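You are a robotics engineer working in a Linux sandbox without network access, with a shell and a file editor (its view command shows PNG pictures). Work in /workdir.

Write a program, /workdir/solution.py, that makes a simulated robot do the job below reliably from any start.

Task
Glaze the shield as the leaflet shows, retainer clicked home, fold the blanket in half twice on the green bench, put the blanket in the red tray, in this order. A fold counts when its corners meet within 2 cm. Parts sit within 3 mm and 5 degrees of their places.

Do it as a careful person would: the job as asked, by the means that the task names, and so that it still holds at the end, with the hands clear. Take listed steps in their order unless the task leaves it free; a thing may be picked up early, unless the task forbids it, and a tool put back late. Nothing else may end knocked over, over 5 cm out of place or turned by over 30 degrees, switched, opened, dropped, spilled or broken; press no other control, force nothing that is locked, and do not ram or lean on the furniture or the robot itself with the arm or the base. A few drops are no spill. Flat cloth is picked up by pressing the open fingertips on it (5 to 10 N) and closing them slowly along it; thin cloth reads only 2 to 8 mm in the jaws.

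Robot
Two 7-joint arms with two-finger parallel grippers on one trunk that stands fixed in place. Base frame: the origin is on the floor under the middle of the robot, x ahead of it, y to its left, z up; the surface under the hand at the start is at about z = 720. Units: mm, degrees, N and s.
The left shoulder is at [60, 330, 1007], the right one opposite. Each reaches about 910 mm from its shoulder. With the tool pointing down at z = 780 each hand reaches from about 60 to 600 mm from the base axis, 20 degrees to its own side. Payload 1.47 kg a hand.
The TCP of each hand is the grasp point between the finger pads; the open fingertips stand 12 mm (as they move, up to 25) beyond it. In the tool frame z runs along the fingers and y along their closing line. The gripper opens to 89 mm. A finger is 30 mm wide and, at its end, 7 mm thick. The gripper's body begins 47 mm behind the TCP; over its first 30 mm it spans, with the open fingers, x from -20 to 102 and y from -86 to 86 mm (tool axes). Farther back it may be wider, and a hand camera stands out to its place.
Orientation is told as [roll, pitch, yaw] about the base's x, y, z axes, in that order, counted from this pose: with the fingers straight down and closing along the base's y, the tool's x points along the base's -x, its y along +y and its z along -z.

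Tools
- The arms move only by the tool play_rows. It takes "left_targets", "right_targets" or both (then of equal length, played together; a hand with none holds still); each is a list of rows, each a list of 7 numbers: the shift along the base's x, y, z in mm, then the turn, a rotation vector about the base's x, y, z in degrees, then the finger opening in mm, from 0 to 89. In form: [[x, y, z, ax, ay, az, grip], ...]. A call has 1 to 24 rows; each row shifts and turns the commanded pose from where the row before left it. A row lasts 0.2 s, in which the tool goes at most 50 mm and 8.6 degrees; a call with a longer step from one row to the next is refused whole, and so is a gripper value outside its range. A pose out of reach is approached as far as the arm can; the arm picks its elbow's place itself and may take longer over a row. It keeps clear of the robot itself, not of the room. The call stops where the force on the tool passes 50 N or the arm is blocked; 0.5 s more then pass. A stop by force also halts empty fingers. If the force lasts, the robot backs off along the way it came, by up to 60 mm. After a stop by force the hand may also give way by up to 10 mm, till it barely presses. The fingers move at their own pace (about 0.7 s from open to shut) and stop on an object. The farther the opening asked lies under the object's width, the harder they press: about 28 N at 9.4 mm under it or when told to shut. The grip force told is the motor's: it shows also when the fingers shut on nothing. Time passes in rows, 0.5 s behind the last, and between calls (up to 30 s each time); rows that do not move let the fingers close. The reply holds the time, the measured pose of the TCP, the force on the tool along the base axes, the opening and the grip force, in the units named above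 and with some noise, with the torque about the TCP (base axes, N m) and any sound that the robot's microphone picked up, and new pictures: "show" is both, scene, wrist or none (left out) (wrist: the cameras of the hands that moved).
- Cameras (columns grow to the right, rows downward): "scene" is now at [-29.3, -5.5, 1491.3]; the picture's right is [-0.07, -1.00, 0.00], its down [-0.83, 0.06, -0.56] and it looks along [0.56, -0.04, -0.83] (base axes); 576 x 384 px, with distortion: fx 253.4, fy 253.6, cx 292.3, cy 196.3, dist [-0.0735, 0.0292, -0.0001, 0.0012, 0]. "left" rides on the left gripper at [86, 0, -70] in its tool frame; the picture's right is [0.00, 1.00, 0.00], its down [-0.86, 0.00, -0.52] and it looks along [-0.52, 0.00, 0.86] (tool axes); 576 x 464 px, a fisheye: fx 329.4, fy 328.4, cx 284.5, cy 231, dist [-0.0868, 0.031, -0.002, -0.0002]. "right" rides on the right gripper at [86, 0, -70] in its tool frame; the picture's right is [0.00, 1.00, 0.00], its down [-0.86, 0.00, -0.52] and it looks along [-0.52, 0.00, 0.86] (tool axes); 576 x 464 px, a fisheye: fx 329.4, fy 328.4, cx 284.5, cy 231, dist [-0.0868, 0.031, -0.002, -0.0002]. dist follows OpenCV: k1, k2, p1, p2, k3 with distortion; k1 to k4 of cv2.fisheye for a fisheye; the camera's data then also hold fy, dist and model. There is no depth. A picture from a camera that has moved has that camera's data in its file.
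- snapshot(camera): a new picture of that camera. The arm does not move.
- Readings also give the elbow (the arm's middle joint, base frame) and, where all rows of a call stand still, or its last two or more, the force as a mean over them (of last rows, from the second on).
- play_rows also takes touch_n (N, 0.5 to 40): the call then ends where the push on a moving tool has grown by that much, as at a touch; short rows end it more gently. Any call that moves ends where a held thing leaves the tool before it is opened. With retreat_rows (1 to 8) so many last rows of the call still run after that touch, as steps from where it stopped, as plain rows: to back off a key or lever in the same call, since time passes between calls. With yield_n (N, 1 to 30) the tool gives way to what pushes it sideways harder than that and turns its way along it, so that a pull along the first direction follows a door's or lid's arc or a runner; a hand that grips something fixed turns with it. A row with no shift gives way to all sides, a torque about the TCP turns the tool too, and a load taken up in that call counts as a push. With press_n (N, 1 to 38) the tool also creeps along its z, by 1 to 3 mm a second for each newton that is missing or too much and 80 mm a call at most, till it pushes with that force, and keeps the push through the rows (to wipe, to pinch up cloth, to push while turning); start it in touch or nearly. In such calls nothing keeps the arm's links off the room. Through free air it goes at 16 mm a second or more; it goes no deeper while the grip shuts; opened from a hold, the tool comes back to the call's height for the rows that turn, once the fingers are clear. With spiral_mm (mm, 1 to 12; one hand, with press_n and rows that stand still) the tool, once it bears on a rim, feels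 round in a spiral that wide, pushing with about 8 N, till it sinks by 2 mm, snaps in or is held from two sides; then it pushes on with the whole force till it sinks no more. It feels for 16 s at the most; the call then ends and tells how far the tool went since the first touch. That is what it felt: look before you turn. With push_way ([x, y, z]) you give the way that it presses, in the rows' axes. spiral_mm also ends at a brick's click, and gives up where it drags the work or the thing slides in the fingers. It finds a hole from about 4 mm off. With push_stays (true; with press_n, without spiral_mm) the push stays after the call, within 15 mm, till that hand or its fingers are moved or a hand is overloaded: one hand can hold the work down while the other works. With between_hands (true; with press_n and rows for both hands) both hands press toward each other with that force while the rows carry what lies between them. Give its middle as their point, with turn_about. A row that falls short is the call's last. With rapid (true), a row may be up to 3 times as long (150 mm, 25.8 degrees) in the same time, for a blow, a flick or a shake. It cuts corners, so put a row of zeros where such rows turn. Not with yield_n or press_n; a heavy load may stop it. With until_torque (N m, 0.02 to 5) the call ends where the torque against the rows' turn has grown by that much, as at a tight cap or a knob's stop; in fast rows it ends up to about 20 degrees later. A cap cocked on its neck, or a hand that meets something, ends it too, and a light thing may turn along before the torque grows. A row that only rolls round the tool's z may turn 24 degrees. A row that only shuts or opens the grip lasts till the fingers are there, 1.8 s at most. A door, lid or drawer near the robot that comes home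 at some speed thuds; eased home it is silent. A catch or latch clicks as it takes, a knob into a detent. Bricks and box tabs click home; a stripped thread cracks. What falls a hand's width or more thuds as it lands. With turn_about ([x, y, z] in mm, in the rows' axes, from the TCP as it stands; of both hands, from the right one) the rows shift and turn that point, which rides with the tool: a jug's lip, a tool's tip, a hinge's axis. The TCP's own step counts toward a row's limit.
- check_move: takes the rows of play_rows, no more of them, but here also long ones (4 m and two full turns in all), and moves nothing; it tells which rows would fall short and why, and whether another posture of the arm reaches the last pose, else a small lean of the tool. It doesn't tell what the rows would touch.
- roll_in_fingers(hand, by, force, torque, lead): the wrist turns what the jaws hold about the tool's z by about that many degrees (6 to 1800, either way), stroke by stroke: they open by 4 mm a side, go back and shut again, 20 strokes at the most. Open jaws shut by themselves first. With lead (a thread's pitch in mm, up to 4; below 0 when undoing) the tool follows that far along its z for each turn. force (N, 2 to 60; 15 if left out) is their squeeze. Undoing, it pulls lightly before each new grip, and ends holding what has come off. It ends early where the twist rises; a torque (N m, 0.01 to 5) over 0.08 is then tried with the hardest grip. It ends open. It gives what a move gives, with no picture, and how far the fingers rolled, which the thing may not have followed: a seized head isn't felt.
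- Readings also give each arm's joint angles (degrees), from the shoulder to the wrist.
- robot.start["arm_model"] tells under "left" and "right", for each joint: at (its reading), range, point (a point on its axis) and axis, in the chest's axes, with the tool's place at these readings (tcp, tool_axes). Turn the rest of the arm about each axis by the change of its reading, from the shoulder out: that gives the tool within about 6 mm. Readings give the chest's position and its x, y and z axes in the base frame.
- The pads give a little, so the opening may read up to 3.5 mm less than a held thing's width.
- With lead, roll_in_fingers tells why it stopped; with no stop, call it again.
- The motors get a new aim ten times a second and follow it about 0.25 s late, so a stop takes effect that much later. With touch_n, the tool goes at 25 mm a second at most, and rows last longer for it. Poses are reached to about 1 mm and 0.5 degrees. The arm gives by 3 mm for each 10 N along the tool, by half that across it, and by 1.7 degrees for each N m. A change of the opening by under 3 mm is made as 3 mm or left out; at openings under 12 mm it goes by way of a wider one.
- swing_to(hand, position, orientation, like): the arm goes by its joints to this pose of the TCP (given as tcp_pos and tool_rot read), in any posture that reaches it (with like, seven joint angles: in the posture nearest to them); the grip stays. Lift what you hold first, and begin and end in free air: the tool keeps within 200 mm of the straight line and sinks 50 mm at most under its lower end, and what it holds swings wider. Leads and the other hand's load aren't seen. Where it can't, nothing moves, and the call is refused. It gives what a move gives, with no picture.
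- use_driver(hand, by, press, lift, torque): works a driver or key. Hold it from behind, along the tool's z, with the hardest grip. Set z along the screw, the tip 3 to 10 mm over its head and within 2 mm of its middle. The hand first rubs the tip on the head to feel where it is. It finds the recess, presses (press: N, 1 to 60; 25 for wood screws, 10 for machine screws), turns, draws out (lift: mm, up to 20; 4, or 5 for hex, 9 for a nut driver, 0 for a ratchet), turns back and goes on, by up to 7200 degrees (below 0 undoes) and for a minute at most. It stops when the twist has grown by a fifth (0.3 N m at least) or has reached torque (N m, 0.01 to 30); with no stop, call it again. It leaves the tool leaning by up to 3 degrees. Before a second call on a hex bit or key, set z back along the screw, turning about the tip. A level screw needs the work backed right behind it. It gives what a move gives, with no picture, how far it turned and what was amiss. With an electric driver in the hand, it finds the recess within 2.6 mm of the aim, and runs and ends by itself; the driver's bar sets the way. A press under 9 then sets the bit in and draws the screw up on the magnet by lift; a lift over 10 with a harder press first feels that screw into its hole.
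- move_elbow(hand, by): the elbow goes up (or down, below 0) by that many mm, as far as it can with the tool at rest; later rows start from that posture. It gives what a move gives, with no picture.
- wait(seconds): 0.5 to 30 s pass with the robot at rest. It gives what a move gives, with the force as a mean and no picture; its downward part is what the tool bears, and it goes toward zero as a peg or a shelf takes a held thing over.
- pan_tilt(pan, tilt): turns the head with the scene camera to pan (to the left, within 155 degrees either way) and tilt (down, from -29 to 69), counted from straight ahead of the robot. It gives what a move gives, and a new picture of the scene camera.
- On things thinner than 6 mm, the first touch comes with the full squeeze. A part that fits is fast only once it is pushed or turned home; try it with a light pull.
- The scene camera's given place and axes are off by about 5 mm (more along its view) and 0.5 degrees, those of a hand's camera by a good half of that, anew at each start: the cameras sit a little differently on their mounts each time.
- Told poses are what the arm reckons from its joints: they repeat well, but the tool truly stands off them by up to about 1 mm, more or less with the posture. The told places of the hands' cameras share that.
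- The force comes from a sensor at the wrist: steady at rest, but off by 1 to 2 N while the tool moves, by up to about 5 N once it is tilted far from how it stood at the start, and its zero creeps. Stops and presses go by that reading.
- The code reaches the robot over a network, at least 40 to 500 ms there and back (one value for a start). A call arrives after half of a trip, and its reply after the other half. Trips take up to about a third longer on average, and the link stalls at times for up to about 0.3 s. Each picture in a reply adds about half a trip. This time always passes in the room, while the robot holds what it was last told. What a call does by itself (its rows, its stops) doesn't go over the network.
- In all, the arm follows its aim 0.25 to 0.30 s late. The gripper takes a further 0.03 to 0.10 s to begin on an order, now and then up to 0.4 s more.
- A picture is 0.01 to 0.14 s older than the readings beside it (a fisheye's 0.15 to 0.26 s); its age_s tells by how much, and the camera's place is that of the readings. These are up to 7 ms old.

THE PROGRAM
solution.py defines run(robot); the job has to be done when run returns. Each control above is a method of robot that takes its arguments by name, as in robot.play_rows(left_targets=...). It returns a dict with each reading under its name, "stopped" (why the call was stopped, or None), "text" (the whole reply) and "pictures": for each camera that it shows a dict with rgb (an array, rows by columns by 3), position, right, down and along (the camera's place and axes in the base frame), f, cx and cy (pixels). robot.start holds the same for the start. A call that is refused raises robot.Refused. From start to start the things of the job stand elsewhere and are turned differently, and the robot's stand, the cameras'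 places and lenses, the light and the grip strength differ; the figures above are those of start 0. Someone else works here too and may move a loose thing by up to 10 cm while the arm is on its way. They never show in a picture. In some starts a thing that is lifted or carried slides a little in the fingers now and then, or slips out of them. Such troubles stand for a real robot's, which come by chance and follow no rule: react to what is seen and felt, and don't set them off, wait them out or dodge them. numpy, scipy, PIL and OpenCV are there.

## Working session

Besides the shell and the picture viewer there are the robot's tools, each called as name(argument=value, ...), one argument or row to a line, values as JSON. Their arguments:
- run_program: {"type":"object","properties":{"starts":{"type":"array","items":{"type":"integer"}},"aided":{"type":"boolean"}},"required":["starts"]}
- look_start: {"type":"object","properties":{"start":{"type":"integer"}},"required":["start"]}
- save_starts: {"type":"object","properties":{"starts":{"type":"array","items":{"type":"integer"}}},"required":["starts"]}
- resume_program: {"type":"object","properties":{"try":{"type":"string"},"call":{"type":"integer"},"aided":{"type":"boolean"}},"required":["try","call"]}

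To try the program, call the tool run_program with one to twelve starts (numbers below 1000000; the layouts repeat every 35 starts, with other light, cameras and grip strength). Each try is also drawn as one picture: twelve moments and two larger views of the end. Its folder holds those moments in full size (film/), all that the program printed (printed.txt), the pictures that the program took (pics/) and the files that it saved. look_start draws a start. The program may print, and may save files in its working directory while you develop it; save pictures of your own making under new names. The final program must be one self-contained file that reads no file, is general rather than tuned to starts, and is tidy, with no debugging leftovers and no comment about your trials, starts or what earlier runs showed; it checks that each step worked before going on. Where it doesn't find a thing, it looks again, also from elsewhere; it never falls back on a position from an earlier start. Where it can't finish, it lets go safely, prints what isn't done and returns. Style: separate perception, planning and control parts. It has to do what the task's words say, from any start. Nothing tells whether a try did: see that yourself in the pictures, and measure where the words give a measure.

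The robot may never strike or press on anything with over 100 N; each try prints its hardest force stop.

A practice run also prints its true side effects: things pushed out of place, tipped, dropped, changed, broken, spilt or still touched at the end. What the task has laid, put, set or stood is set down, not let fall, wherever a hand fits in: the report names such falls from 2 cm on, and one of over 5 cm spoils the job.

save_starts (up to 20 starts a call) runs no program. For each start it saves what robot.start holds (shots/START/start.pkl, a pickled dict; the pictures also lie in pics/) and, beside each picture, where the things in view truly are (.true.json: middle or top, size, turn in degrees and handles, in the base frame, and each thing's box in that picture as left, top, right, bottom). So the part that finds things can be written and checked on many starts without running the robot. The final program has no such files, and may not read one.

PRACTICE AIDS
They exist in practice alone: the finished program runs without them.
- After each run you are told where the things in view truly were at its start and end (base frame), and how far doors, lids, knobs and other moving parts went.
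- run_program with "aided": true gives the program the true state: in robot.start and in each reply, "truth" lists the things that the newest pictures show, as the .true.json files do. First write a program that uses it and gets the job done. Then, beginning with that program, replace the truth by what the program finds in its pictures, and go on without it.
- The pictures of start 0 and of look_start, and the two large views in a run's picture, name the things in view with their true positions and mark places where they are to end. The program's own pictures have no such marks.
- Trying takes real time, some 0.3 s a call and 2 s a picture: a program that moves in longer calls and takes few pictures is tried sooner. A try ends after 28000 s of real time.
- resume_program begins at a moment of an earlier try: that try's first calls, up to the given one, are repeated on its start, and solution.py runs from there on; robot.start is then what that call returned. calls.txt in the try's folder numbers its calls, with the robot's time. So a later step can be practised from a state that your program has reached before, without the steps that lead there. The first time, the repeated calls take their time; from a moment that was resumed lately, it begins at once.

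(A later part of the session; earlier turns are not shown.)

```bash
cd /workdir && cat src/e_parts.py src/f_reach.py src/g_glplan.py
```

```text
PART_SIZE = {"cover": (108, 50, 2), "filter": (108, 50, 3), "retainer": (108, 50, 13), "pocket": (115, 57, 0)}
RIM_Z = BENCH_Z + 24.0
POCKET_DEPTH = 11.0
NOTCH = 20.0

# Each pattern is a list of rectangular bands: inner and outer distance from the part's edge, and weight.
PATTERNS = {"cover": [(-25, -1, 1.0), (2, 9, -1.0)],
            "filter": [(-25, -1, 1.0), (2, 9, -1.0)],
            "retainer": [(-7, 0, 1.0), (-25, -12, -0.5), (5, 12, -0.5)],
            "pocket": [(-3.5, 0, 1.0), (2, 10, -1.0)]}


def ramp(value, low, high):
    return np.clip((value - low) / (high - low), 0, 1)


def bench_colour(view):
    green = colour_classes(view.rgb)["bench"]
    return np.median(view.rgb[green], 0) if green.mean() > 0.03 else None


def likeness(rgb, kind, bench):
    """How much each pixel looks like this kind of part, from 0 to 1."""
    r, g, b = np.moveaxis((cv2.GaussianBlur(rgb, (0, 0), 0.7) + 2) / (bench + 2), -1, 0)
    if kind == "cover":
        like = ramp(b, 0.68, 0.88) * ramp(b / g, 1.0, 1.1) * ramp(r / b, 1.5, 1.25)
    elif kind == "filter":
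        like = ramp(g / r, 1.12, 1.35) * ramp(g, 0.12, 0.2) * ramp(g / b, 0.85, 1.0)
    elif kind == "retainer":
        like = ramp(g / b, 1.15, 1.5) * ramp(g * g / (b * r), 0.9, 1.08) * ramp(r / g, 1.0, 1.2) * ramp(r, 0.3, 0.5)
    else:
        like = ramp(g, 0.45, 1.0)
    return like.astype(np.float32)


def match(views, kind, bench, grid, z, yaws):
    """How well the kind's pattern fits at each cell of the grid, and at which yaw."""
    seen = np.mean([view.top(grid, z, likeness(view.rgb, kind, bench)) for view in views], 0).astype(np.float32)
    half = np.array(PART_SIZE[kind][:2]) / 2
    cells = Grid((0, 0), np.hypot(*(half + 12)), grid.step, heading(grid.axes[0])).xy
    scores = []
    for yaw in yaws:
        beyond = (np.abs(cells @ np.array([towards(yaw), towards(yaw + 90)]).T) - half).max(-1)
        kernel = 0
        for inner, outer, weight in PATTERNS[kind]:
            band = ramp(np.minimum(beyond - inner, outer - beyond), -grid.step / 2, grid.step / 2)
            kernel = kernel + weight * band / band.sum()
        scores.append(cv2.filter2D(seen, -1, kernel.astype(np.float32), borderType=cv2.BORDER_REPLICATE))
    return np.max(scores, 0), np.asarray(yaws)[np.argmax(scores, 0)]


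def candidates(views, kind, bench, grid, heights, yaws=range(0, 180, 5), least=0.35):
    """Level boxes where the kind's pattern fits, the best first."""
    found = []
    for z in heights:
        score, yaw = match(views, kind, bench, grid, z, yaws)
        peaks = (score == ndimage.maximum_filter(score, int(40 / grid.step))) & (score > least)
        found += [(score[cell], Box.level(at(grid.place(cell), z), yaw[cell], PART_SIZE[kind]))
                  for cell in zip(*np.nonzero(peaks))]
    kept = []
    for score, box in sorted(found, key=lambda pair: -pair[0]):
        if all(np.linalg.norm((box.centre - other.centre)[:2]) > 35 for _, other in kept):
            kept.append((score, box))
    return kept


def edge_marks(box, kind, eye):
    """Points on the edges that bound the box as seen from `eye`, in its own axes, with their outward ways."""
    half, eye = box.size / 2, box.local(eye)
    points, ways = [], []
    for axis, sign in itertools.product((0, 1), (-1, 1)):
        for along in np.linspace(4 - half[1 - axis], half[1 - axis] - 4, (14, 26)[axis]):
            if kind != "pocket" or axis == 0 or abs(along) > NOTCH + 3:
                point = np.array([along, along, -half[2] if sign * eye[axis] > half[axis] else half[2]])
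                point[axis] = sign * half[axis]
                points.append(point)
                ways.append(sign * np.eye(3)[axis])
    return np.array(points), np.array(ways)


def find_edges(view, like, box, kind, scope, sharp):
    """Where the picture shows each mark's edge, looking `scope` mm to both sides of it."""
    marks, ways = edge_marks(box, kind, view.origin)
    pixels = view.project(box.point(marks))
    tangents = view.project(box.point(marks + np.cross([0, 0, 1], ways))) - pixels
    normals = tangents[:, ::-1] * [1, -1] / np.linalg.norm(tangents, axis=1, keepdims=True)
    scale = np.sum((view.project(box.point(marks + ways)) - pixels) * normals, 1, keepdims=True)
    normals, steps = normals * np.sign(scale), np.arange(-30, 30.1, 0.25)
    lines = (pixels[:, None] + normals[:, None] * steps[:, None]).astype(np.float32)

    def slope(image, blur):
        profile = np.mean([cv2.remap(image, *np.moveaxis(lines + (k * tangents[:, None]).astype(np.float32), -1, 0),
                                     cv2.INTER_LINEAR, borderMode=cv2.BORDER_REPLICATE) for k in (-1.2, 0, 1.2)], 0)
        return ndimage.gaussian_filter1d(profile, 4 * blur, axis=1, order=1) * 10 * blur

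    drop = -slope(like, 1.2)
    strength = np.linalg.norm(slope(view.rgb, 0.6), axis=-1) * ramp(drop, 0.02, 0.1) if sharp else drop
    nearness = np.maximum(1 - (steps / np.maximum(scope * np.abs(scale), 1.5)) ** 2, 0)
    best = np.argmax(strength * nearness ** 0.15, 1)
    height, width = like.shape
    good = (drop[np.arange(len(best)), best] > 0.12) & np.all((pixels > 4) & (pixels < (width - 4, height - 4)), 1)
    return marks, normals, pixels + normals * steps[best, None], good


def fit_box(views, kind, bench, box, slack, mount_slack=None, usable=None, scopes=(7, 4, 2, 1)):
    """Fits a box, and the camera's mount if asked, to the edges in the views.

    `slack` tells how far each of the six changes is expected to go. Returns the box, the change of the
    mount and the share of the marks that lie on an edge."""
    slack = np.r_[slack, np.zeros(6) if mount_slack is None else mount_slack, 0.4]
    free, change = slack > 0, np.zeros(13)
    likes = [likeness(view.rgb, kind, bench) for view in views]

    def misses(values, edges):
        change[free] = values
        moved, mount, bloom = box.changed(change[:6]), change[6:12], change[12]
        return [np.sum((view.remounted(mount).project(moved.point(marks)) - seen) * normals, 1) + bloom
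                for view, (marks, normals, seen, _) in zip(views, edges)]

    for scope in scopes:
        edges = [find_edges(view.remounted(change[6:12]), like, box.changed(change[:6]), kind, scope, scope <= 1)
                 for view, like in zip(views, likes)]
        marks, good = (np.concatenate([edge[k] for edge in edges]) for k in (0, 3))
        wanted = np.ones(len(marks), bool) if usable is None else usable(marks)
        noise = 0.35 * scope

        def cost(values):
            off = np.concatenate(misses(values, edges))[good & wanted] / noise
            return np.r_[np.sign(off) * np.sqrt(np.log1p(off ** 2)), 2 * values / slack[free]]

        change[free] = optimize.least_squares(cost, change[free].copy(), max_nfev=25).x
    on_edge = good & (np.abs(np.concatenate(misses(change[free].copy(), edges))) < 1.0)
    return box.changed(change[:6]), change[6:12], float(on_edge[wanted].mean())


def locate_part(views, kind, bench, guess):
    """The part's pose near a guess, however it is tilted, and the share of its edges that were seen."""
    heights = guess.centre[2] + np.arange(-12, 25, 6)
    starts = candidates(views, kind, bench, Grid(guess.centre, 110, 1.5), heights[heights > BENCH_Z], least=0.2)
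    starts.sort(key=lambda pair: np.linalg.norm((pair[1].centre - guess.centre)[:2]) - 100 * pair[0])
    best, most = None, 0.0
    for (_, start), (roll, pitch) in itertools.product(starts[:2], itertools.product((0, -20, 20), (0, -15, 15))):
        box, _, share = fit_box(views, kind, bench, start.changed([0, 0, 0, roll, pitch, 0]), [15, 15, 15, 20, 15, 15],
                                scopes=(10, 6, 3, 2, 1))
        if share > most + 0.03 and box.centre[2] > BENCH_Z - 3 and box.tilt < 60:
            best, most = box, share
        if most > 0.8:
            break
    return best, most


def locate_held(view, kind, bench, guess):
    """The part between the fingers, which may have slid or tipped in them."""
    best, most = guess, 0.0
    for shift, pitch in itertools.product((0, -10, 10), (0, -12, 12)):
        box, _, share = fit_box([view], kind, bench, guess.changed([shift, 0, 0, 0, pitch, 0]), [6, 0.5, 3, 2, 4, 0.4],
                                usable=lambda marks: (marks[:, 0] < -20) | (marks[:, 0] > 53))
        if share > most + 0.08:
            best, most = box, share
        if most > 0.8:
            break
    return best, most


# ---------------------------------------------------------------- planning

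def shoulder(hand):
    return np.array([60.0, 330.0 * SIDE[hand], 1007.0])


def bearing(hand, p):
    return heading(np.asarray(p[:2]) - shoulder(hand)[:2])


def within_reach(hand, pose):
    """Whether the wrist stays near enough to the shoulder to leave the elbow some bend."""
    way = pose.axes[:, 2]
    out = pose.p - 247 * way - shoulder(hand)
    return np.hypot(out @ way, np.linalg.norm(np.cross(out, way)) - 76) < 636


def tip_reach(opening):
    """How far the fingertips stand beyond the TCP."""
    return float(np.interp(opening, [0, 15, 30, 50, 70, 89], [24.3, 24.8, 24.7, 22.6, 18.6, 12.0]))


def reaching(hand, tips, yaw, lean=(0.0, 0.0), way=None, opening=0.0):
    """The pose with the fingertips at this place, leaning along `way` as much more as the arm's reach asks."""
    way = towards(bearing(hand, tips)) if way is None else way
    for extra in range(0, 62, 2):
        pose = Pose(tips, yaw, np.array(lean) + extra * way)
        pose = pose.shifted(*(-tip_reach(opening) * pose.axes[:, 2]))
        if within_reach(hand, pose):
            break
    return pose


def middle_yaw(hand, p):
    """The yaw at which the last joint stands in the middle of its range."""
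    return bearing(hand, p) + 180 * SIDE[hand]


def workable_yaw(hand, p, yaw, near, period=180.0, room=155.0):
    """Of the yaws that grip alike, the nearest one that the last joint can reach."""
    middle = middle_yaw(hand, p)
    options = middle + wrap(yaw - middle, period) + period * np.arange(-2, 3)
    return float(min(options, key=lambda v: abs(v - near) + 100 * max(0, abs(v - middle) - room)))


def looking_at(hand, target, height, yaw, aside=0.0):
    """The pose, `height` above a point, from which the hand's camera sees it well clear of the fingers."""
    place = target[:2] + towards(yaw) * (86 - 0.4 * (height + 70)) + towards(yaw + 90) * aside
    return reaching(hand, at(place, target[2] + height - tip_reach(0)), yaw)


PLAY = 0.5
GRIP_WIDTH = 50.0


def grasp_pose(hand, part, shift):
    """The fingers astride the part's long edges, `shift` from its middle, in line with its slope."""
    along = part.axes[:, 0]
    pitch = np.clip(np.degrees(np.arcsin(along[2])), -25, 25)
    uphill_back = part.yaw + 180 * (pitch > 0)
    middle = middle_yaw(hand, part.centre)
    yaw = workable_yaw(hand, part.centre, part.yaw, middle + wrap(uphill_back - middle) * (abs(pitch) > 8))
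    lean = towards(part.yaw) * pitch * (abs(pitch) > 2)
    lowest = min(part.point([shift, side, -part.size[2] / 2])[2] for side in (-25, 25))
    pose = Pose(part.point([shift, 0, 0]), yaw, lean)
    sink = pose.p[2] - lowest + (-5.0 if part.size[2] > 8 else 1.3)
    return pose.shifted(*(pose.axes[:, 2] * (sink - tip_reach(GRIP_WIDTH))))


def in_tool(pose, part):
    """The part in the tool's axes, its long axis pointing away from the camera."""
    part = part.facing(pose.yaw)
    return Box((part.centre - pose.p) @ pose.axes, pose.axes.T @ part.axes, part.size)


def in_room(pose, held):
    return Box(pose.p + pose.axes @ held.centre, pose.axes @ held.axes, held.size)


def tool_for(held, centre, axes, near_yaw):
    """The tool's pose that puts the held part there."""
    tool_axes = axes @ held.axes.T
    return Pose.of(centre - tool_axes @ held.centre, tool_axes, near_yaw)


def overhang(held):
    """How far the fingertips stand out under the held part."""
    return max(tip_reach(GRIP_WIDTH) - held.point([0, side, -held.size[2] / 2])[2] for side in (-25, 25))


def held_squarely(held):
    """Whether the fingers would pass through the pocket's notches and bring the part down to its seat."""
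    slant = np.degrees(np.arccos(min(abs(held.axes[2, 2]), 1)))
    return abs(held.centre[0]) < 3.0 and slant < 5 and overhang(held) < 4.0


def insertion_path(pocket, held, floor, yaw):
    """One corner dips into the pocket and slides into the pocket's corner; then the part is levelled and sunk."""
    corner = held.size / 2 * (-1, 1, -1)

    def tool(inset, height, pitch, roll):
        axes = pocket.axes @ turn([-roll, -pitch, 0])
        place = pocket.point([corner[0] - PLAY + inset, corner[1] + PLAY - inset, height])
        return tool_for(held, place - axes @ corner, axes, yaw)

    return [tool(2.0, 5, 2.5, 5), tool(2.0, -3, 2.5, 5), tool(-0.6, -3, 2.5, 5), tool(-0.8, -3, 0, 5),
            tool(-1.0, -3, 0, 0), tool(-0.6, floor - RIM_Z - 3, 0, 0)]


def is_seated(part, pocket, floor):
    return (np.abs(pocket.local(part.centre)[:2]).max() < 2.0 and abs(wrap(part.yaw - pocket.yaw, 180)) < 2.5
            and part.tilt < 2.0 and abs(part.centre[2] - part.size[2] / 2 - floor) < 2.2)
```

```bash
cd /workdir && cat src/h_hands.py src/i_glaze.py src/dev.py src/x_gl.py
```

```text
# ----------------------------------------------------------------- control

class Hands:
    """Moves the arms by absolute poses and keeps the newest readings."""

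    def __init__(self, robot):
        self.robot, self.reply = robot, robot.start
        self.grip = {hand: float(np.clip(self.width(hand), 0, 89)) for hand in HANDS}
        self.mounts = {}

    def width(self, hand):
        return float(self.reply[hand + "_grip_width"])

    def force(self, hand):
        return np.array(self.reply[hand + "_force"], float)

    def pose(self, hand):
        p = np.array(self.reply[hand + "_tcp_pos"], float)
        axes = Rotation.from_euler("xyz", self.reply[hand + "_tool_rot"], degrees=True).as_matrix() @ TOOL_DOWN
        return Pose.of(p, axes, middle_yaw(hand, p) + SIDE[hand] * self.reply[hand + "_joint angles"][6])

    def play(self, rows, **options):
        self.reply = self.robot.play_rows(**{hand + "_targets": [[float(v) for v in row] for row in rows[hand]]
                                             for hand in rows}, **options)
        for hand in rows:
            self.grip[hand] = float(rows[hand][-1][6])
        return self.reply["stopped"]

    def follow(self, ways, step=45.0, twist=8.4, grips=None, rest=0, show=None, **options):
        """Takes the hands together through their lists of poses; returns why it stopped, if it did."""
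        grips = {**self.grip, **(grips or {})}
        now = {hand: self.pose(hand) for hand in ways}
        rows = {hand: [] for hand in ways}
        for goals in zip(*ways.values()):
            goals = dict(zip(ways, goals))
            count = int(np.ceil(max(max(np.linalg.norm(goals[h].p - now[h].p) / step,
                                        np.hypot(goals[h].yaw - now[h].yaw,
                                                 np.linalg.norm(goals[h].lean - now[h].lean)) / twist,
                                        0.5) for h in ways)))
            while True:
                leg = {h: self._rows(now[h], goals[h], count, grips[h]) for h in ways}
                if max(np.linalg.norm(row[3:6]) for h in ways for row in leg[h]) <= twist + 0.1:
                    break
                count += 1
            for hand in ways:
                rows[hand] += leg[hand]
            now = goals
        for hand in ways:
            rows[hand] += [[0] * 6 + [grips[hand]]] * rest
        for first in range(0, len(rows[hand]), 24):
            if show and first + 24 >= len(rows[hand]):
                options["show"] = show
            stopped = self.play({h: rows[h][first:first + 24] for h in ways}, **options)
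            if stopped:
                return stopped
        return None

    @staticmethod
    def _rows(start, goal, count, grip):
        poses = [start.blend(goal, k / count) for k in range(count + 1)]
        return [[*(b.p - a.p), *Rotation.from_matrix(b.axes @ a.axes.T).as_rotvec(degrees=True), grip]
                for a, b in zip(poses, poses[1:])]

    def go(self, hand, *poses, grip=None, **options):
        return self.follow({hand: poses}, grips=None if grip is None else {hand: grip}, **options)

    def hurry(self, hand, *poses, **options):
        """A quicker move for an empty hand in free air."""
        return self.go(hand, *poses, step=75.0, twist=20.0, rapid=True, **options)

    def swing(self, hand, pose):
        """Goes to a pose with the elbow up and the last joint on the side that the pose's yaw asks for."""
        like = [-SIDE[hand] * bearing(hand, pose.p), 10, 0, 110, 0, 60,
                SIDE[hand] * (pose.yaw - middle_yaw(hand, pose.p))]
        angles = Rotation.from_matrix(pose.axes @ TOOL_DOWN).as_euler("xyz", degrees=True)
        self.reply = self.robot.swing_to(hand=hand, position=[float(v) for v in pose.p],
                                         orientation=[float(v) for v in angles], like=[float(v) for v in like])

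    def set_grip(self, grips, rate=100.0, rest=1, **options):
        count = int(np.ceil(max(abs(grips[h] - self.grip[h]) for h in grips) / rate)) or 1
        return self.play({h: [[0] * 6 + [g] for g in [*np.linspace(self.grip[h], grips[h], count + 1)[1:]]
                              + [grips[h]] * rest] for h in grips}, **options)

    def rest(self, hand, rows=2, **options):
        return self.play({hand: [[0] * 6 + [self.grip[hand]]] * rows}, **options)

    def view(self, hand):
        """The picture of the hand's camera, placed by the tool's pose and the camera's mount."""
        if hand not in self.reply.get("pictures", {}):
            self.rest(hand, show="wrist")
        view, pose = View(self.reply["pictures"][hand]), self.pose(hand)
        offset, axes = self.mounts.setdefault(hand, ((view.origin - pose.p) @ pose.axes, view.axes @ pose.axes))
        view.origin, view.axes = pose.p + pose.axes @ offset, axes @ pose.axes.T
        return view

    def remount(self, hand, change):
        offset, axes = self.mounts[hand]
        self.mounts[hand] = offset + change[:3] @ axes, turn(change[3:]) @ axes

    def look_from(self, hand, *poses, grip=None):
        """Takes an empty hand there and looks."""
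        self.hurry(hand, *poses, grip=grip, rest=3, show="wrist")
        return self.view(hand)

    def scene(self):
        return View(self.robot.snapshot(camera="scene")["pictures"]["scene"])


class Glazier:
    """Fills the shield's pocket with the left hand."""

    HAND = "left"
    ORDER = ("cover", "filter", "cover", "retainer")
    CARRY_Z = BENCH_Z + 92

    def __init__(self, hands):
        self.hands, self.bench, self.pocket = hands, None, None
        self.stands, self.hints = {}, {}

    def glaze(self):
        self.find_pocket()
        self.calibrate()
        step = 0
        for _ in range(24):
            kind = self.ORDER[step]
            floor = RIM_Z - POCKET_DEPTH + sum(PART_SIZE[under][2] for under in self.ORDER[:step])
            outcome = self.fit_part(step, kind, floor)
            note("OUTCOME", step, kind, outcome)
            if outcome == "seated":
                step += 1
            elif outcome == "blocked" and step:
                step -= 1
                self.hints[step] = self.pocket.centre
            if step == len(self.ORDER):
                return
        raise Trouble(f"the {self.ORDER[step]} would not go into the shield")

    def fit_part(self, step, kind, floor):
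        part = self.find_part(kind, self.hints.get(step))
        self.hints[step] = part.centre
        if kind != "retainer" and is_seated(part, self.pocket, floor):
            return "seated"
        if part.tilt < 3:
            self.stands.setdefault(step, part)
        held = self.pick(part)
        if held is None:
            return "missed"
        for _ in range(4):
            held = self.carry(kind, held)
            if held is None:
                self.hints[step] = self.hands.pose(self.HAND).p
                return "lost"
            if not held_squarely(held):
                break
            if self.insert(kind, held, floor):
                self.let_go()
                return "seated"
        self.hints[step] = self.put_back(held, self.stands.get(step, part))
        return "blocked" if held_squarely(held) else "askew"

    def holding(self):
        return 43 < self.hands.width(self.HAND) < 54

    def look_at(self, target, height, yaw=180.0, aside=0.0):
        pose = looking_at(self.HAND, at(target, BENCH_Z), height, yaw, aside)
        if self.hands.grip[self.HAND] < GRIP_WIDTH:
            self.hands.go(self.HAND, pose, rest=3, show="wrist")
            return self.hands.view(self.HAND)
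        return self.hands.look_from(self.HAND, pose)

    def find_pocket(self):
        places = [(520, 330), (620, 150), (620, 480), (500, -50)]
        for place in places if self.pocket is None else [self.pocket.centre] + places:
            view = self.look_at(place, 380)
            self.bench = bench_colour(view) if self.bench is None else self.bench
            if self.bench is None:
                continue
            grid = Grid(view.origin, 400, 2.0)
            for _, box in candidates([view], "pocket", self.bench, grid, [RIM_Z], least=0.3)[:2]:
                if within_reach(self.HAND, Pose(box.centre, 0)):
                    yaw = workable_yaw(self.HAND, box.centre, box.yaw, 90)
                    close = self.look_at(box.centre, 110, yaw, 80 * (self.hands.grip[self.HAND] < GRIP_WIDTH))
                    box, _, share = fit_box([close], "pocket", self.bench, box, [12, 12, 3, 0, 0, 5])
                    note("pocket", box.centre, box.yaw, share)
                    if share > 0.7:
                        self.pocket = Box.level(at(box.centre, RIM_Z), box.yaw, box.size).facing(yaw)
                        return
        raise Trouble("the shield's pocket was not found")

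    def calibrate(self):
        """Looks at the pocket from several sides to learn how the camera sits on its mount."""
        for _ in range(3):
            yaw = workable_yaw(self.HAND, self.pocket.centre, self.pocket.yaw, 90)
            views = [self.look_at(self.pocket.centre, *where)
                     for where in ((80, yaw), (130, yaw, 60), (110, yaw + 90), (100, yaw + 180))]
            pocket, mount, share = fit_box(views, "pocket", self.bench, self.pocket, [10, 10, 0, 0, 0, 5],
                                           [3, 3, 3, 0.4, 0.4, 0.4])
            note("calibrated", pocket.centre, pocket.yaw, mount, share)
            if share > 0.85:
                self.hands.remount(self.HAND, mount)
                self.pocket = pocket
                return
            self.find_pocket()
        raise Trouble("the pocket could not be measured")

    def find_part(self, kind, hint):
        """Looks where the part was last, then all round the shield, and measures it from close by."""
        middle = self.pocket.centre[:2]
        places = [(middle + shift, height) for shift, height in
                  (((-110, -110), 290), ((-110, 60), 240), ((-60, -300), 290), ((60, -100), 330), ((-120, -30), 170))]
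        for place, height in places if hint is None else [(hint, 190)] + places:
            view = self.look_at(place, height)
            found = candidates([view], kind, self.bench, Grid(place, 1.1 * height + 40, 2.0),
                               BENCH_Z + np.array([4, 14, 26]), least=0.4 if hint is None else 0.3)[:5]
            if hint is not None:
                found.sort(key=lambda pair: np.linalg.norm((pair[1].centre - hint)[:2]) - 200 * pair[0])
            note("candidates", kind, [(round(float(s), 2), b.centre.round().tolist()) for s, b in found])
            for _, box in found[:3]:
                part = self.measure_part(kind, box)
                if part is not None:
                    return part
        raise Trouble(f"no {kind} was found")

    def measure_part(self, kind, box):
        yaw = workable_yaw(self.HAND, box.centre, box.yaw, 180)
        views = [self.look_at(box.centre, box.centre[2] - BENCH_Z + 105, yaw, aside) for aside in (-30, 30)]
        part, share = locate_part(views, kind, self.bench, box)
        note("measured", kind, None if part is None else (part.centre, round(part.yaw, 1), round(part.tilt, 1)), share)
        return part if share > 0.55 else None

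    def pick(self, part):
        """Grips the part by its long edges and lifts it; returns how it lies in the hand."""
        hands, hand = self.hands, self.HAND
        for shift in (0, 28, -28):
            pose = grasp_pose(hand, part, shift)
            back = -pose.axes[:, 2]
            hands.go(hand, pose.shifted(*(50 * back)), pose.shifted(*(14 * back)), grip=62, step=25, rest=1)
            hands.go(hand, pose, step=2.5, touch_n=3, rest=1)
            short = (hands.pose(hand).p - pose.p) @ back
            if short < 2.5 + part.size[2] / 2:
                hands.set_grip({hand: 38}, rate=8)
                note("grip", shift, short, hands.width(hand), hands.force(hand), hands.pose(hand).p - pose.p)
                held = in_tool(hands.pose(hand), part)
                if self.holding():
                    self.rise()
                    return held._replace(centre=held.centre * (1, 0, 1))
                self.let_go()
                return None
            note("touched early", shift, short)
            hands.go(hand, pose.shifted(*(50 * back)), step=25)
        self.rise()
        return None

    def rise(self):
        pose = self.hands.pose(self.HAND)
        self.hands.go(self.HAND, pose.with_z(max(pose.p[2] + 25, self.CARRY_Z)), step=25)

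    def let_go(self):
        self.hands.set_grip({self.HAND: 60}, rate=11)
        self.rise()

    def carry(self, kind, held):
        """Brings the part over the pocket and measures both; returns None if the part is lost."""
        for _ in range(3):
            yaw = workable_yaw(self.HAND, self.pocket.centre, self.pocket.yaw, 90)
            self.pocket = self.pocket.facing(yaw)
            if self.holding():
                self.hands.go(self.HAND, Pose(at(self.pocket.point([36, 0, 0]), self.CARRY_Z), yaw),
                              step=35, rest=3, show="wrist")
            if not self.holding():
                self.hands.set_grip({self.HAND: 62})
                return None
            view, pose = self.hands.view(self.HAND), self.hands.pose(self.HAND)
            part, share = locate_held(view, kind, self.bench, in_room(pose, held))
            held = in_tool(pose, part) if share > 0.5 else held
            pocket, _, seen = fit_box([view], "pocket", self.bench, self.pocket, [6, 6, 0, 0, 0, 2],
                                      usable=lambda marks: marks[:, 0] < -NOTCH)
            note("carry", held.centre, Rotation.from_matrix(TOOL_DOWN @ held.axes).as_rotvec(degrees=True), share,
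                 "over", overhang(held), "pocket", pocket.centre - self.pocket.centre, pocket.yaw, seen)
            if seen > 0.7:
                self.pocket = pocket
                break
            self.find_pocket()
        return held

    def insert(self, kind, held, floor):
        hands, hand = self.hands, self.HAND
        path = insertion_path(self.pocket, held, floor, hands.pose(hand).yaw)
        hands.go(hand, path[0].shifted(dz=12), path[0], step=20, rest=1)
        if self.holding():
            stopped = hands.go(hand, *path[1:], step=1.3, twist=1.0, touch_n=6)
            bottom = in_room(hands.pose(hand), held).point([0, 0, -held.size[2] / 2])
            note("inserted", stopped and stopped[:60], "gap", bottom[2] - floor, self.pocket.local(bottom), hands.force(hand))
            if self.holding() and bottom[2] - floor < max(overhang(held), 0.4) + 1.1:
                if kind != "retainer" or self.click():
                    return True
        self.rise()
        return False

    def click(self):
        before = self.hands.pose(self.HAND).p
        self.hands.rest(self.HAND, 14, press_n=34)
        note("press", self.hands.pose(self.HAND).p - before, self.hands.force(self.HAND), {k: v for k, v in self.hands.reply.items() if not k.startswith(("left", "right", "chest", "head", "truth", "text"))}, self.hands.reply["text"][-400:])
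        return True

    def put_back(self, held, stand):
        """Sets the held part down level where it came from, to be gripped anew."""
        hands, hand = self.hands, self.HAND
        yaw = workable_yaw(hand, stand.centre, stand.yaw, 180)
        pose = tool_for(held, stand.centre, turn([0, 0, yaw]), yaw)
        hands.go(hand, pose.with_z(self.CARRY_Z), pose.shifted(dz=15), step=30)
        hands.go(hand, pose.shifted(dz=-15), step=2.5, touch_n=3)
        place = hands.pose(hand).p
        self.let_go()
        return place

# ---- development aids
import os, time, traceback, pickle
np.set_printoptions(precision=1, suppress=True, linewidth=220)
T0 = time.time()
try: START = int(os.getcwd().split('start')[-1].split('_')[0])
except Exception: START = -1
def note(*a):
    with open('log.txt', 'a') as f: print(*[('%.2f' % v if isinstance(v, (float, np.floating)) else v) for v in a], file=f)
class Spy:
    def __init__(s, robot): s._r = robot; s.start = robot.start; s.Refused = robot.Refused; s.n = 0; s.truth = robot.start.get('truth', []); s.t = robot.start['time_s']; s.seen = {}; s.keep(s.truth); s.nv = 0
    def keep(s, tr):
        for n in {t['name'] for t in tr}: s.seen[n] = [t for t in tr if t['name'] == n]
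    def __getattr__(s, name):
        def call(**k):
            t0 = time.time(); r = getattr(s._r, name)(**k); s.n += 1
            if 'truth' in r: s.truth = r['truth']; s.keep(s.truth)
            hs = [h for h in HANDS if h + '_targets' in k or k.get('hand') == h]
            line = '#%d %s %s t=%s w=%.0f(+%.0f)' % (s.n, name, {a: b for a, b in k.items() if not a.endswith('targets') and a not in ('position', 'orientation', 'like')}, r.get('time_s'), time.time() - T0, time.time() - t0)
            for h in hs:
                if h + '_tcp_pos' in r:
                    line += '\n    %s n=%d p%s r%s F%s w%s/%s q%s' % (h[0], len(k.get(h + '_targets', [])), r[h + '_tcp_pos'], r[h + '_tool_rot'], r[h + '_force'], r[h + '_grip_width'], r[h + '_gripper_force'], np.round(r[h + '_joint angles']).astype(int))
            if r.get('stopped'): line += '\n    STOP ' + r['stopped'][:200]
            extra = [l for l in r.get('text', '').split('\n') if l and not l.startswith(('left_', 'right_', 'chest', 'head', 'time_s', 'left joints', 'right joints', 'stopped'))]
            if extra: line += '\n    TEXT ' + ' | '.join(extra)[:400]
            for t in r.get('truth', []):
                if t['name'] == 'blanket' and getattr(s, 'cl', None) != t['own_corners']:
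                    s.cl = t['own_corners']; line += '\n    cloth %s %s %s' % (np.array(t['own_corners']).astype(int).tolist(), t['lies_open'], t['top_z'])
            with open('calls.log', 'a') as f: print(line, file=f)
            for c, p in r.get('pictures', {}).items():
                s.nv += 1
                d = {a: (np.asarray(b).tolist()) for a, b in p.items() if a != 'rgb'}
                d['truth'] = r.get('truth'); d['reading'] = {a: b for a, b in r.items() if a.startswith(('left_', 'right_'))}
                os.makedirs('v', exist_ok=True)
                import json; json.dump(d, open('v/%03d_%s.json' % (s.n, c), 'w')); cv2.imwrite('v/%03d_%s.png' % (s.n, c), np.asarray(p['rgb'])[..., ::-1])
            return r
        return call
    def get(s, name): return s.seen.get(name, [])
    def corners(s): return np.array(s.get('blanket')[0]['own_corners'])
    def shield(s):
        t = s.get('blanket tray')[0]['top']; return np.array([t[0] + 96, t[1] + 725.])
def guarded(fn):
    def run(robot):
        try: fn(Spy(robot))
        except BaseException: note('CRASH', traceback.format_exc())
    return run

def parts(robot): return [(u['name'][:6], u['centre'], u['yaw'], u['tilt']) for n in ('cover lens', 'filter lens', 'lens retainer', 'hand shield') for u in robot.get(n)]
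def experiment(robot):
    H = Hands(robot); note('S', robot.shield())
    H.swing('right', Pose([380, -400, 1100], -90)); H.swing('left', Pose([480, 330, 1100], 180))
    G = Glazier(H)
    try: G.glaze()
    finally:
        G.look_at(G.pocket.centre, 100, 90); note('END', parts(robot), H.reply['time_s'])
run = guarded(experiment)
```

```bash
cd /workdir/runs && for s in 5 7 8 9 10; do echo == $s; grep "^press" 009_start$s/log.txt | cut -c1-700; done; echo; cut -c1-220 009_start5/log.txt | head -60
```

```text
== 5
press [ 0.4 -0.4 -8.6] [-14.2   1.9  33.6] {'stopped': None, 'time_s': 170.1, 'heard': 'snap', 'pictures': {}} torque: [0.01, 0.02, -0.01]
== 7
press [ 0.3 -0.2 -6.3] [-15.1   2.5  33.6] {'stopped': None, 'time_s': 256.8, 'heard': 'snap', 'pictures': {}} _torque: [0.01, -0.02, -0.01]
== 8
press [ 0.4  0.1 -7. ] [-15.3   0.   33.2] {'stopped': None, 'time_s': 176.9, 'heard': 'snap', 'pictures': {}} _ft_torque: [0.08, -0.01, 0.0]
== 9
press [ 0.6  0.1 -9.4] [-18.9   0.2  34.3] {'stopped': None, 'time_s': 211.4, 'heard': 'snap', 'pictures': {}} orque: [-0.02, -0.08, -0.01]
== 10
press [ 0.   0.6 -8.2] [-13.2  -1.6  31.2] {'stopped': None, 'time_s': 178.5, 'heard': 'snap', 'pictures': {}} ft_torque: [-0.03, 0.0, 0.0]

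S [656. 315.]
pocket [559.5 316.2 742.8] 89.87 1.00
calibrated [556.8 315.1 744. ] 89.96 [ 3.  -0.8 -1.2  0.1  0.   0.1] 1.00
candidates cover [(0.68, [387.0, 383.0, 746.0]), (0.55, [613.0, 267.0, 724.0]), (0.54, [139.0, -155.0, 746.0]), (0.54, [399.0, 225.0, 746.0]), (0.53, [261.0, 191.0, 746.0])]
measured cover (array([378.9, 388.6, 732. ]), 7.6, 0.3) 0.99
grip 0 0.47 50.00 [0.  0.1 0.1] [ 0.3 -0.1  0.7]
carry [-1.1  0.4 20. ] [-0.3 -0.2 -0.4] 0.84 over 1.73 pocket [-0.4  0.   0. ] 89.97 1.00
inserted stopped in row 3 (left hand): the force on the tool changed  gap 1.80 [-1.5  2.2 -9.2] [0.1 0.2 0.6]
OUTCOME 0 cover seated
candidates filter [(0.96, [384.0, 303.0, 724.0])]
measured filter (array([388.8, 299.7, 733. ]), 176.7, 1.2) 0.68
grip 0 0.85 50.00 [-0.2  0.1  0.1] [ 0.8 -1.   0.9]
carry [-1.3  0.2 20.6] [ 0.3  0.7 -0. ] 0.57 over 0.60 pocket [-2.  -1.8  0. ] 89.87 1.00
inserted None gap -0.12 [-0.6  0.4 -9.1] [-4.   0.5  5.8]
OUTCOME 1 filter seated
candidates cover [(0.57, [618.0, 289.0, 746.0]), (0.57, [398.0, 225.0, 746.0]), (0.53, [260.0, 191.0, 746.0]), (0.52, [144.0, -89.0, 746.0]), (0.52, [262.0, 265.0, 746.0])]
measured cover (array([621.3, 290.7, 731.1]), 92.9, 8.5) 0.34
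measured cover (array([388.9, 226.3, 731.2]), 0.8, 0.3) 0.84
grip 0 0.03 50.00 [-0.1  0.1  0.3] [ 0.3 -1.2  0.2]
carry [-0.5  0.4 18.7] [-0.1  0.  -0.1] 0.91 over 2.94 pocket [-0.5 -1.8  0. ] 90.34 1.00
inserted stopped in row 22 (left hand): the force on the tool changed gap 2.70 [-1.7  0.8 -3.3] [-0.4  0.1  1. ]
OUTCOME 2 cover seated
candidates retainer [(0.99, [560.0, 157.0, 734.0])]
measured retainer (array([559. , 155.6, 726.8]), 0.3, 1.3) 1.00
grip 0 -0.15 50.00 [0.1 0.  0.2] [ 0.4 -0.2 -0.1]
carry [-0.4  0.4 21.5] [-0.4 -0.2 -0.2] 1.00 over -5.17 pocket [-0.4 -2.   0. ] 90.76 1.00
inserted stopped in row 21 (left hand): the force on the tool changed gap 1.54 [-1.9  1.1 -2.5] [-0.1  0.5  1. ]
carry [-0.5  0.4 21.5] [-0.4 -0.1 -0.1] 1.00 over -5.24 pocket [-1.6 -2.   0. ] 91.30 1.00
inserted stopped in row 22 (left hand): the force on the tool changed gap 1.28 [-0.3  0.3 -2.7] [-0.1  0.9  0.9]
press [ 0.4 -0.4 -8.6] [-14.2   1.9  33.6] {'stopped': None, 'time_s': 170.1, 'heard': 'snap', 'pictures': {}} torque: [0.01, 0.02, -0.01]
right_grip_width: 88.7
right_gripper_force: 0.1
right_joint angles: [-10.6, -28.6, -1.3, 121.9, -0.6, 86.8, -101.6]
right_elbow: [-33.2, -314.0, 1288.9]
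left joints allow a turn about the tool's z of: [130.0, -300.0]
chest position: [-1.0, -0.2, 1007.1]
chest axes: [[1.0, 0.0, 0.0009], [0.0, 1.0, 0.0003], [-0.0009, -0.0003, 1.0]]
head pan, tilt: [-0.5, 55.1]
heard: snap
OUTCOME 3 retainer seated
END [('cover ', [552.0, 307.0, 739.0], -89.0, 0), ('cover ', [552.0, 307.0, 734.0], -89.0, 0), ('filter', [553.0, 307.0, 736.0], -89.0, 0), ('lens r', [552.0, 307.0, 747.0], -89.0, 0), ('hand s', [651.0, 309.0, 744.0], -
```

```bash
cd /workdir/runs && grep -n -i "click\|sound" 009_start*/calls.log | cut -c1-300 | head -40; ls 009_start5; cat 009_start5/printed.txt | tail -20 | cut -c1-600
```

```text
calls.log
calls.txt
film
film.png
log.txt
pics
printed.txt
solution.py
v
```

```bash
cd /workdir/runs && grep -n -B12 -A8 "press_n': 34" 009_start5/calls.log | cut -c1-260; cut -c1-200 009_start11/log.txt | head -70
```

```text
118-#58 play_rows {'touch_n': 6} t=156.1 w=287(+13)
119-    l n=21 p[552.9, 307.2, 769.5] r[0.3, 0.2, 91.0] F[-0.1, 0.5, 1.0] w50.0/26.9 q[ -3  23   5 123  -3  34 -84]
120-    STOP stopped in row 21 (left hand): the force on the tool changed by as much as was asked; the commanded pose now lies on the row's line, as far along as the tool got
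121-#59 play_rows {} t=157.4 w=290(+3)
122-    l n=2 p[552.5, 306.8, 810.8] r[0.4, 0.1, 91.0] F[-0.1, 0.0, -0.3] w50.0/27.0 q[ -3  18   6 122  -3  40 -84]
123-#60 play_rows {'show': 'wrist'} t=159.2 w=295(+5)
124-    l n=5 p[553.1, 345.4, 812.2] r[0.3, 0.0, 90.5] F[0.0, 0.1, -0.3] w50.0/27.5 q[ -6  18   5 122  -2  40 -90]
125-#61 play_rows {} t=161.3 w=298(+3)
126-    l n=5 p[551.3, 307.3, 782.3] r[-4.9, -2.4, 91.6] F[0.0, -0.1, -0.2] w50.0/27.2 q[ -1  19   4 128  -8  28 -78]
127-#62 play_rows {'touch_n': 6} t=166.5 w=308(+10)
128-    l n=22 p[552.1, 306.7, 769.3] r[0.4, 0.1, 91.2] F[-0.1, 0.9, 0.9] w50.0/26.8 q[ -4  23   6 123  -4  35 -83]
129-    STOP stopped in row 22 (left hand): the force on the tool changed by as much as was asked; the commanded pose now lies on the row's line, as far along as the tool got
130:#63 play_rows {'press_n': 34} t=170.1 w=317(+9)
131-    l n=14 p[552.5, 306.3, 760.7] r[0.4, -0.1, 91.2] F[-14.2, 1.9, 33.6] w50.0/27.5 q[ -4  24   6 123  -5  34 -83]
132-    TEXT heard: snap
133-#64 play_rows {} t=172.3 w=322(+5)
134-    l n=3 p[552.3, 306.3, 760.6] r[0.5, -0.1, 91.2] F[0.1, 0.1, 0.0] w59.8/0.0 q[ -4  24   6 123  -5  34 -83]
135-#65 play_rows {} t=173.7 w=324(+1)
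136-    l n=3 p[550.5, 305.7, 795.9] r[0.5, 0.4, 91.2] F[0.1, 0.1, -0.5] w59.8/0.1 q[ -5  19   7 123  -3  38 -84]
137-#66 play_rows {'rapid': True, 'show': 'wrist'} t=175.3 w=327(+3)
138-    l n=4 p[552.8, 325.5, 819.6] r[-0.2, 0.1, 90.2] F[0.1, 0.1, -0.2] w59.8/0.0 q[ -6  16   7 123  -3  41 -87]
S [756. 315.]
pocket [654.1 316.7 743.7] 90.09 1.00
calibrated [657.1 314.2 744. ] 89.73 [-2.6 -1.  -2.  -0.2  0.2 -0.2] 1.00
candidates cover [(0.83, [487.0, 378.0, 746.0]), (0.61, [491.0, 222.0, 746.0]), (0.57, [351.0, 34.0, 734.0]), (0.53, [279.0, 188.0, 746.0]), (0.48, [721.0, 294.0, 724.0])]
measured cover (array([480.6, 383.1, 733.3]), 175.2, 1.4) 0.99
grip 0 0.30 49.90 [-0.1  0.   0.1] [-0.8 -0.1  0.4]
OUTCOME 0 cover lost
candidates cover [(0.85, [646.0, 339.0, 746.0]), (0.41, [724.0, 295.0, 724.0]), (0.4, [408.0, 397.0, 746.0]), (0.39, [418.0, 265.0, 746.0])]
measured cover (array([647.9, 337.7, 746.1]), 95.9, 0.9) 0.86
grip 0 0.35 49.90 [ 0.1 -0.1  0.2] [-0.2 -0.   0.2]
carry [-0.8  0.2 21.2] [ 0.   0.3 -0.4] 0.93 over 0.39 pocket [-0.2 -0.2  0. ] 89.68 1.00
inserted stopped in row 3 (left hand): the force on the tool changed  gap 3.18 [-1.4  1.5 -7.8] [0.1 0.2 1. ]
carry [-0.8  0.2 21.2] [-0.   0.3 -0.3] 0.89 over 0.42 pocket [-1.5 -1.5  0. ] 89.98 1.00
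inserted stopped in row 24 (left hand): the force on the tool changed gap 3.10 [-1.1  1.6 -7.9] [ 0.1 -0.2  0.8]
carry [-0.9  0.2 21.3] [ 0.1  0.2 -0.3] 0.93 over 0.38 pocket [-1.4 -0.9  0. ] 90.11 1.00
inserted stopped in row 24 (left hand): the force on the tool changed gap 3.03 [-1.6  1.3 -8. ] [-0.1  0.3  0.8]
carry [-0.8  0.2 21.3] [ 0.2  0.2 -0.3] 0.93 over 0.40 pocket [-1.3 -1.5  0. ] 90.53 1.00
inserted stopped in row 3 (left hand): the force on the tool changed  gap 3.14 [-1.6  0.7 -7.9] [0.1 0.  0.6]
OUTCOME 0 cover blocked
candidates cover [(0.79, [487.0, 383.0, 746.0]), (0.76, [489.0, 231.0, 746.0]), (0.45, [383.0, 355.0, 746.0]), (0.49, [311.0, 319.0, 746.0]), (0.53, [269.0, 335.0, 734.0])]
measured cover (array([480.5, 383.3, 732. ]), 175.5, 0.9) 0.99
grip 0 0.47 49.90 [ 0.3 -0.2  0.4] [0.1 0.1 0.7]
carry [-0.5  0.3 20.4] [-0.9  0.4 -0.2] 0.86 over 1.57 pocket [-1.  -1.6  0. ] 91.06 1.00
inserted stopped in row 17 (left hand): the force on the tool changed gap 11.18 [-0.9  1.5  0.2] [1.4 0.  0.6]
carry [-0.4  0.3 20.4] [-1.1  0.3 -0.2] 0.91 over 1.66 pocket [-1.7 -0.8  0. ] 91.33 1.00
OUTCOME 0 cover lost
candidates cover [(0.77, [650.0, 314.0, 746.0]), (0.44, [718.0, 288.0, 724.0]), (0.5, [470.0, 232.0, 724.0]), (0.4, [428.0, 232.0, 746.0]), (0.44, [400.0, 356.0, 746.0])]
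measured cover (array([649.8, 315.1, 743.7]), 113.9, 0.6) 0.91
grip 0 3.19 35.50 [-0.1 -0.1  1.5] [ 1.  -0.7  9. ]
OUTCOME 0 cover missed
candidates cover [(0.73, [654.0, 317.0, 746.0]), (0.44, [730.0, 295.0, 746.0]), (0.33, [478.0, 247.0, 734.0]), (0.45, [400.0, 361.0, 746.0]), (0.43, [406.0, 237.0, 734.0])]
measured cover (array([654. , 315.4, 745.8]), 113.4, 0.6) 0.89
grip 0 0.72 36.80 [-2.6  0.5 10.4] [ 1.6 -0.3  6.6]
OUTCOME 0 cover missed
candidates cover [(0.82, [658.0, 317.0, 746.0]), (0.3, [730.0, 289.0, 724.0]), (0.37, [478.0, 245.0, 734.0]), (0.42, [422.0, 239.0, 746.0]), (0.42, [404.0, 359.0, 746.0])]
measured cover (array([659.1, 316.5, 746.4]), 113.2, 0.5) 0.90
grip 0 0.25 49.90 [1.2 0.1 4.3] [1.1 0.7 1.7]
carry [-0.8  0.4 22.5] [ 0.3  0.4 -0. ] 0.91 over -0.76 pocket [-0.1  0.   0. ] 91.33 1.00
inserted None gap 1.60 [-0.6  1.  -9.4] [-2.9  0.7  7.7]
carry [-0.8  0.4 22.6] [-0.   0.4 -0.1] 0.91 over -0.99 pocket [-1.5 -1.   0. ] 91.33 1.00
inserted stopped in row 3 (left hand): the force on the tool changed  gap 1.81 [-0.9  1.7 -9.2] [-0.1  0.   1.8]
carry [-0.8  0.3 22.5] [ 0.1  0.4 -0.2] 0.89 over -0.90 pocket [-1.5 -1.4  0. ] 91.58 1.00
inserted None gap 1.57 [-1.1  1.  -9.4] [-3.8  0.7  8. ]
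carry [-0.8  0.3 22.6] [-0.1  0.4 -0.2] 0.98 over -0.99 pocket [-1.2 -1.4  0. ] 91.80 1.00
inserted stopped in row 2 (left hand): the force on the tool changed  gap 1.48 [-0.5  1.1 -9.5] [0.1 0.5 1.3]
OUTCOME 0 cover seated
candidates filter [(0.96, [484.0, 316.0, 724.0])]
measured filter (array([488.5, 311.1, 733.3]), 177.1, 1.1) 0.66
grip 0 0.21 49.90 [0.1 0.2 0.7] [-0.1 -0.   0.4]
carry [-0.8  0.2 20.6] [-0.8  0.7 -0.2] 0.64 over 0.85 pocket [-1.  -1.4  0. ] 91.92 1.00
inserted stopped in row 24 (left hand): the force on the tool changed gap 1.83 [-0.5  0.5 -7.2] [0.  0.7 1. ]
OUTCOME 1 filter seated
candidates cover [(0.63, [491.0, 223.0, 746.0]), (0.53, [277.0, 157.0, 724.0]), (0.53, [249.0, 181.0, 724.0]), (0.5, [249.0, 261.0, 724.0]), (0.46, [653.0, 303.0, 724.0])]
measured cover (array([482.1, 222.6, 732.1]), 0.6, 0.6) 0.83
grip 0 -0.20 49.90 [0.  0.1 0.5] [ 0.4 -0.2 -0. ]
carry [-0.5  0.3 19.5] [-0.4 -0.1 -0.2] 0.91 over 2.27 pocket [-0.6 -1.4  0. ] 92.57 1.00
inserted stopped in row 20 (left hand): the force on the tool changed gap 4.22 [-1.5  1.4 -1.8] [0.2 0.8 1.5]
carry [-0.5  0.3 19.4] [-0.5 -0.1 -0.3] 0.91 over 2.38 pocket [-0.9 -1.1  0. ] 92.87 1.00
inserted stopped in row 22 (left hand): the force on the tool changed gap 4.18 [-1.4  0.3 -1.8] [0.5 0.4 1.3]
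carry [-0.5  0.3 19.5] [-0.1 -0.2 -0.3] 0.91 over 2.19 pocket [-0.5 -1.3  0. ] 93.19 1.00
inserted stopped in row 20 (left hand): the force on the tool changed gap 4.04 [-1.2  1.5 -2. ] [0.9 0.7 1.8]
carry [-0.5  0.3 19.4] [ 0.4 -0.2 -0.2] 0.89 over 2.34 pocket [-1.2 -0.9  0. ] 93.30 1.00
inserted stopped in row 22 (left hand): the force on the tool changed gap 3.59 [-1.   0.2 -2.4] [0.9 0.5 1.3]
OUTCOME 2 cover blocked
candidates filter [(0.36, [651.0, 328.0, 724.0]), (0.36, [617.0, 340.0, 724.0])]
measured filter (array([639.4, 297. , 736.2]), 93.6, 4.2) 0.47
measured filter (array([639.7, 297.5, 736.1]), 94.0, 6.3) 0.53
candidates filter [(0.31, [635.0, 302.0, 724.0])]
measured filter (array([640.6, 296.2, 735.3]), 93.5, 0.3) 0.74
OUTCOME 1 filter seated
```

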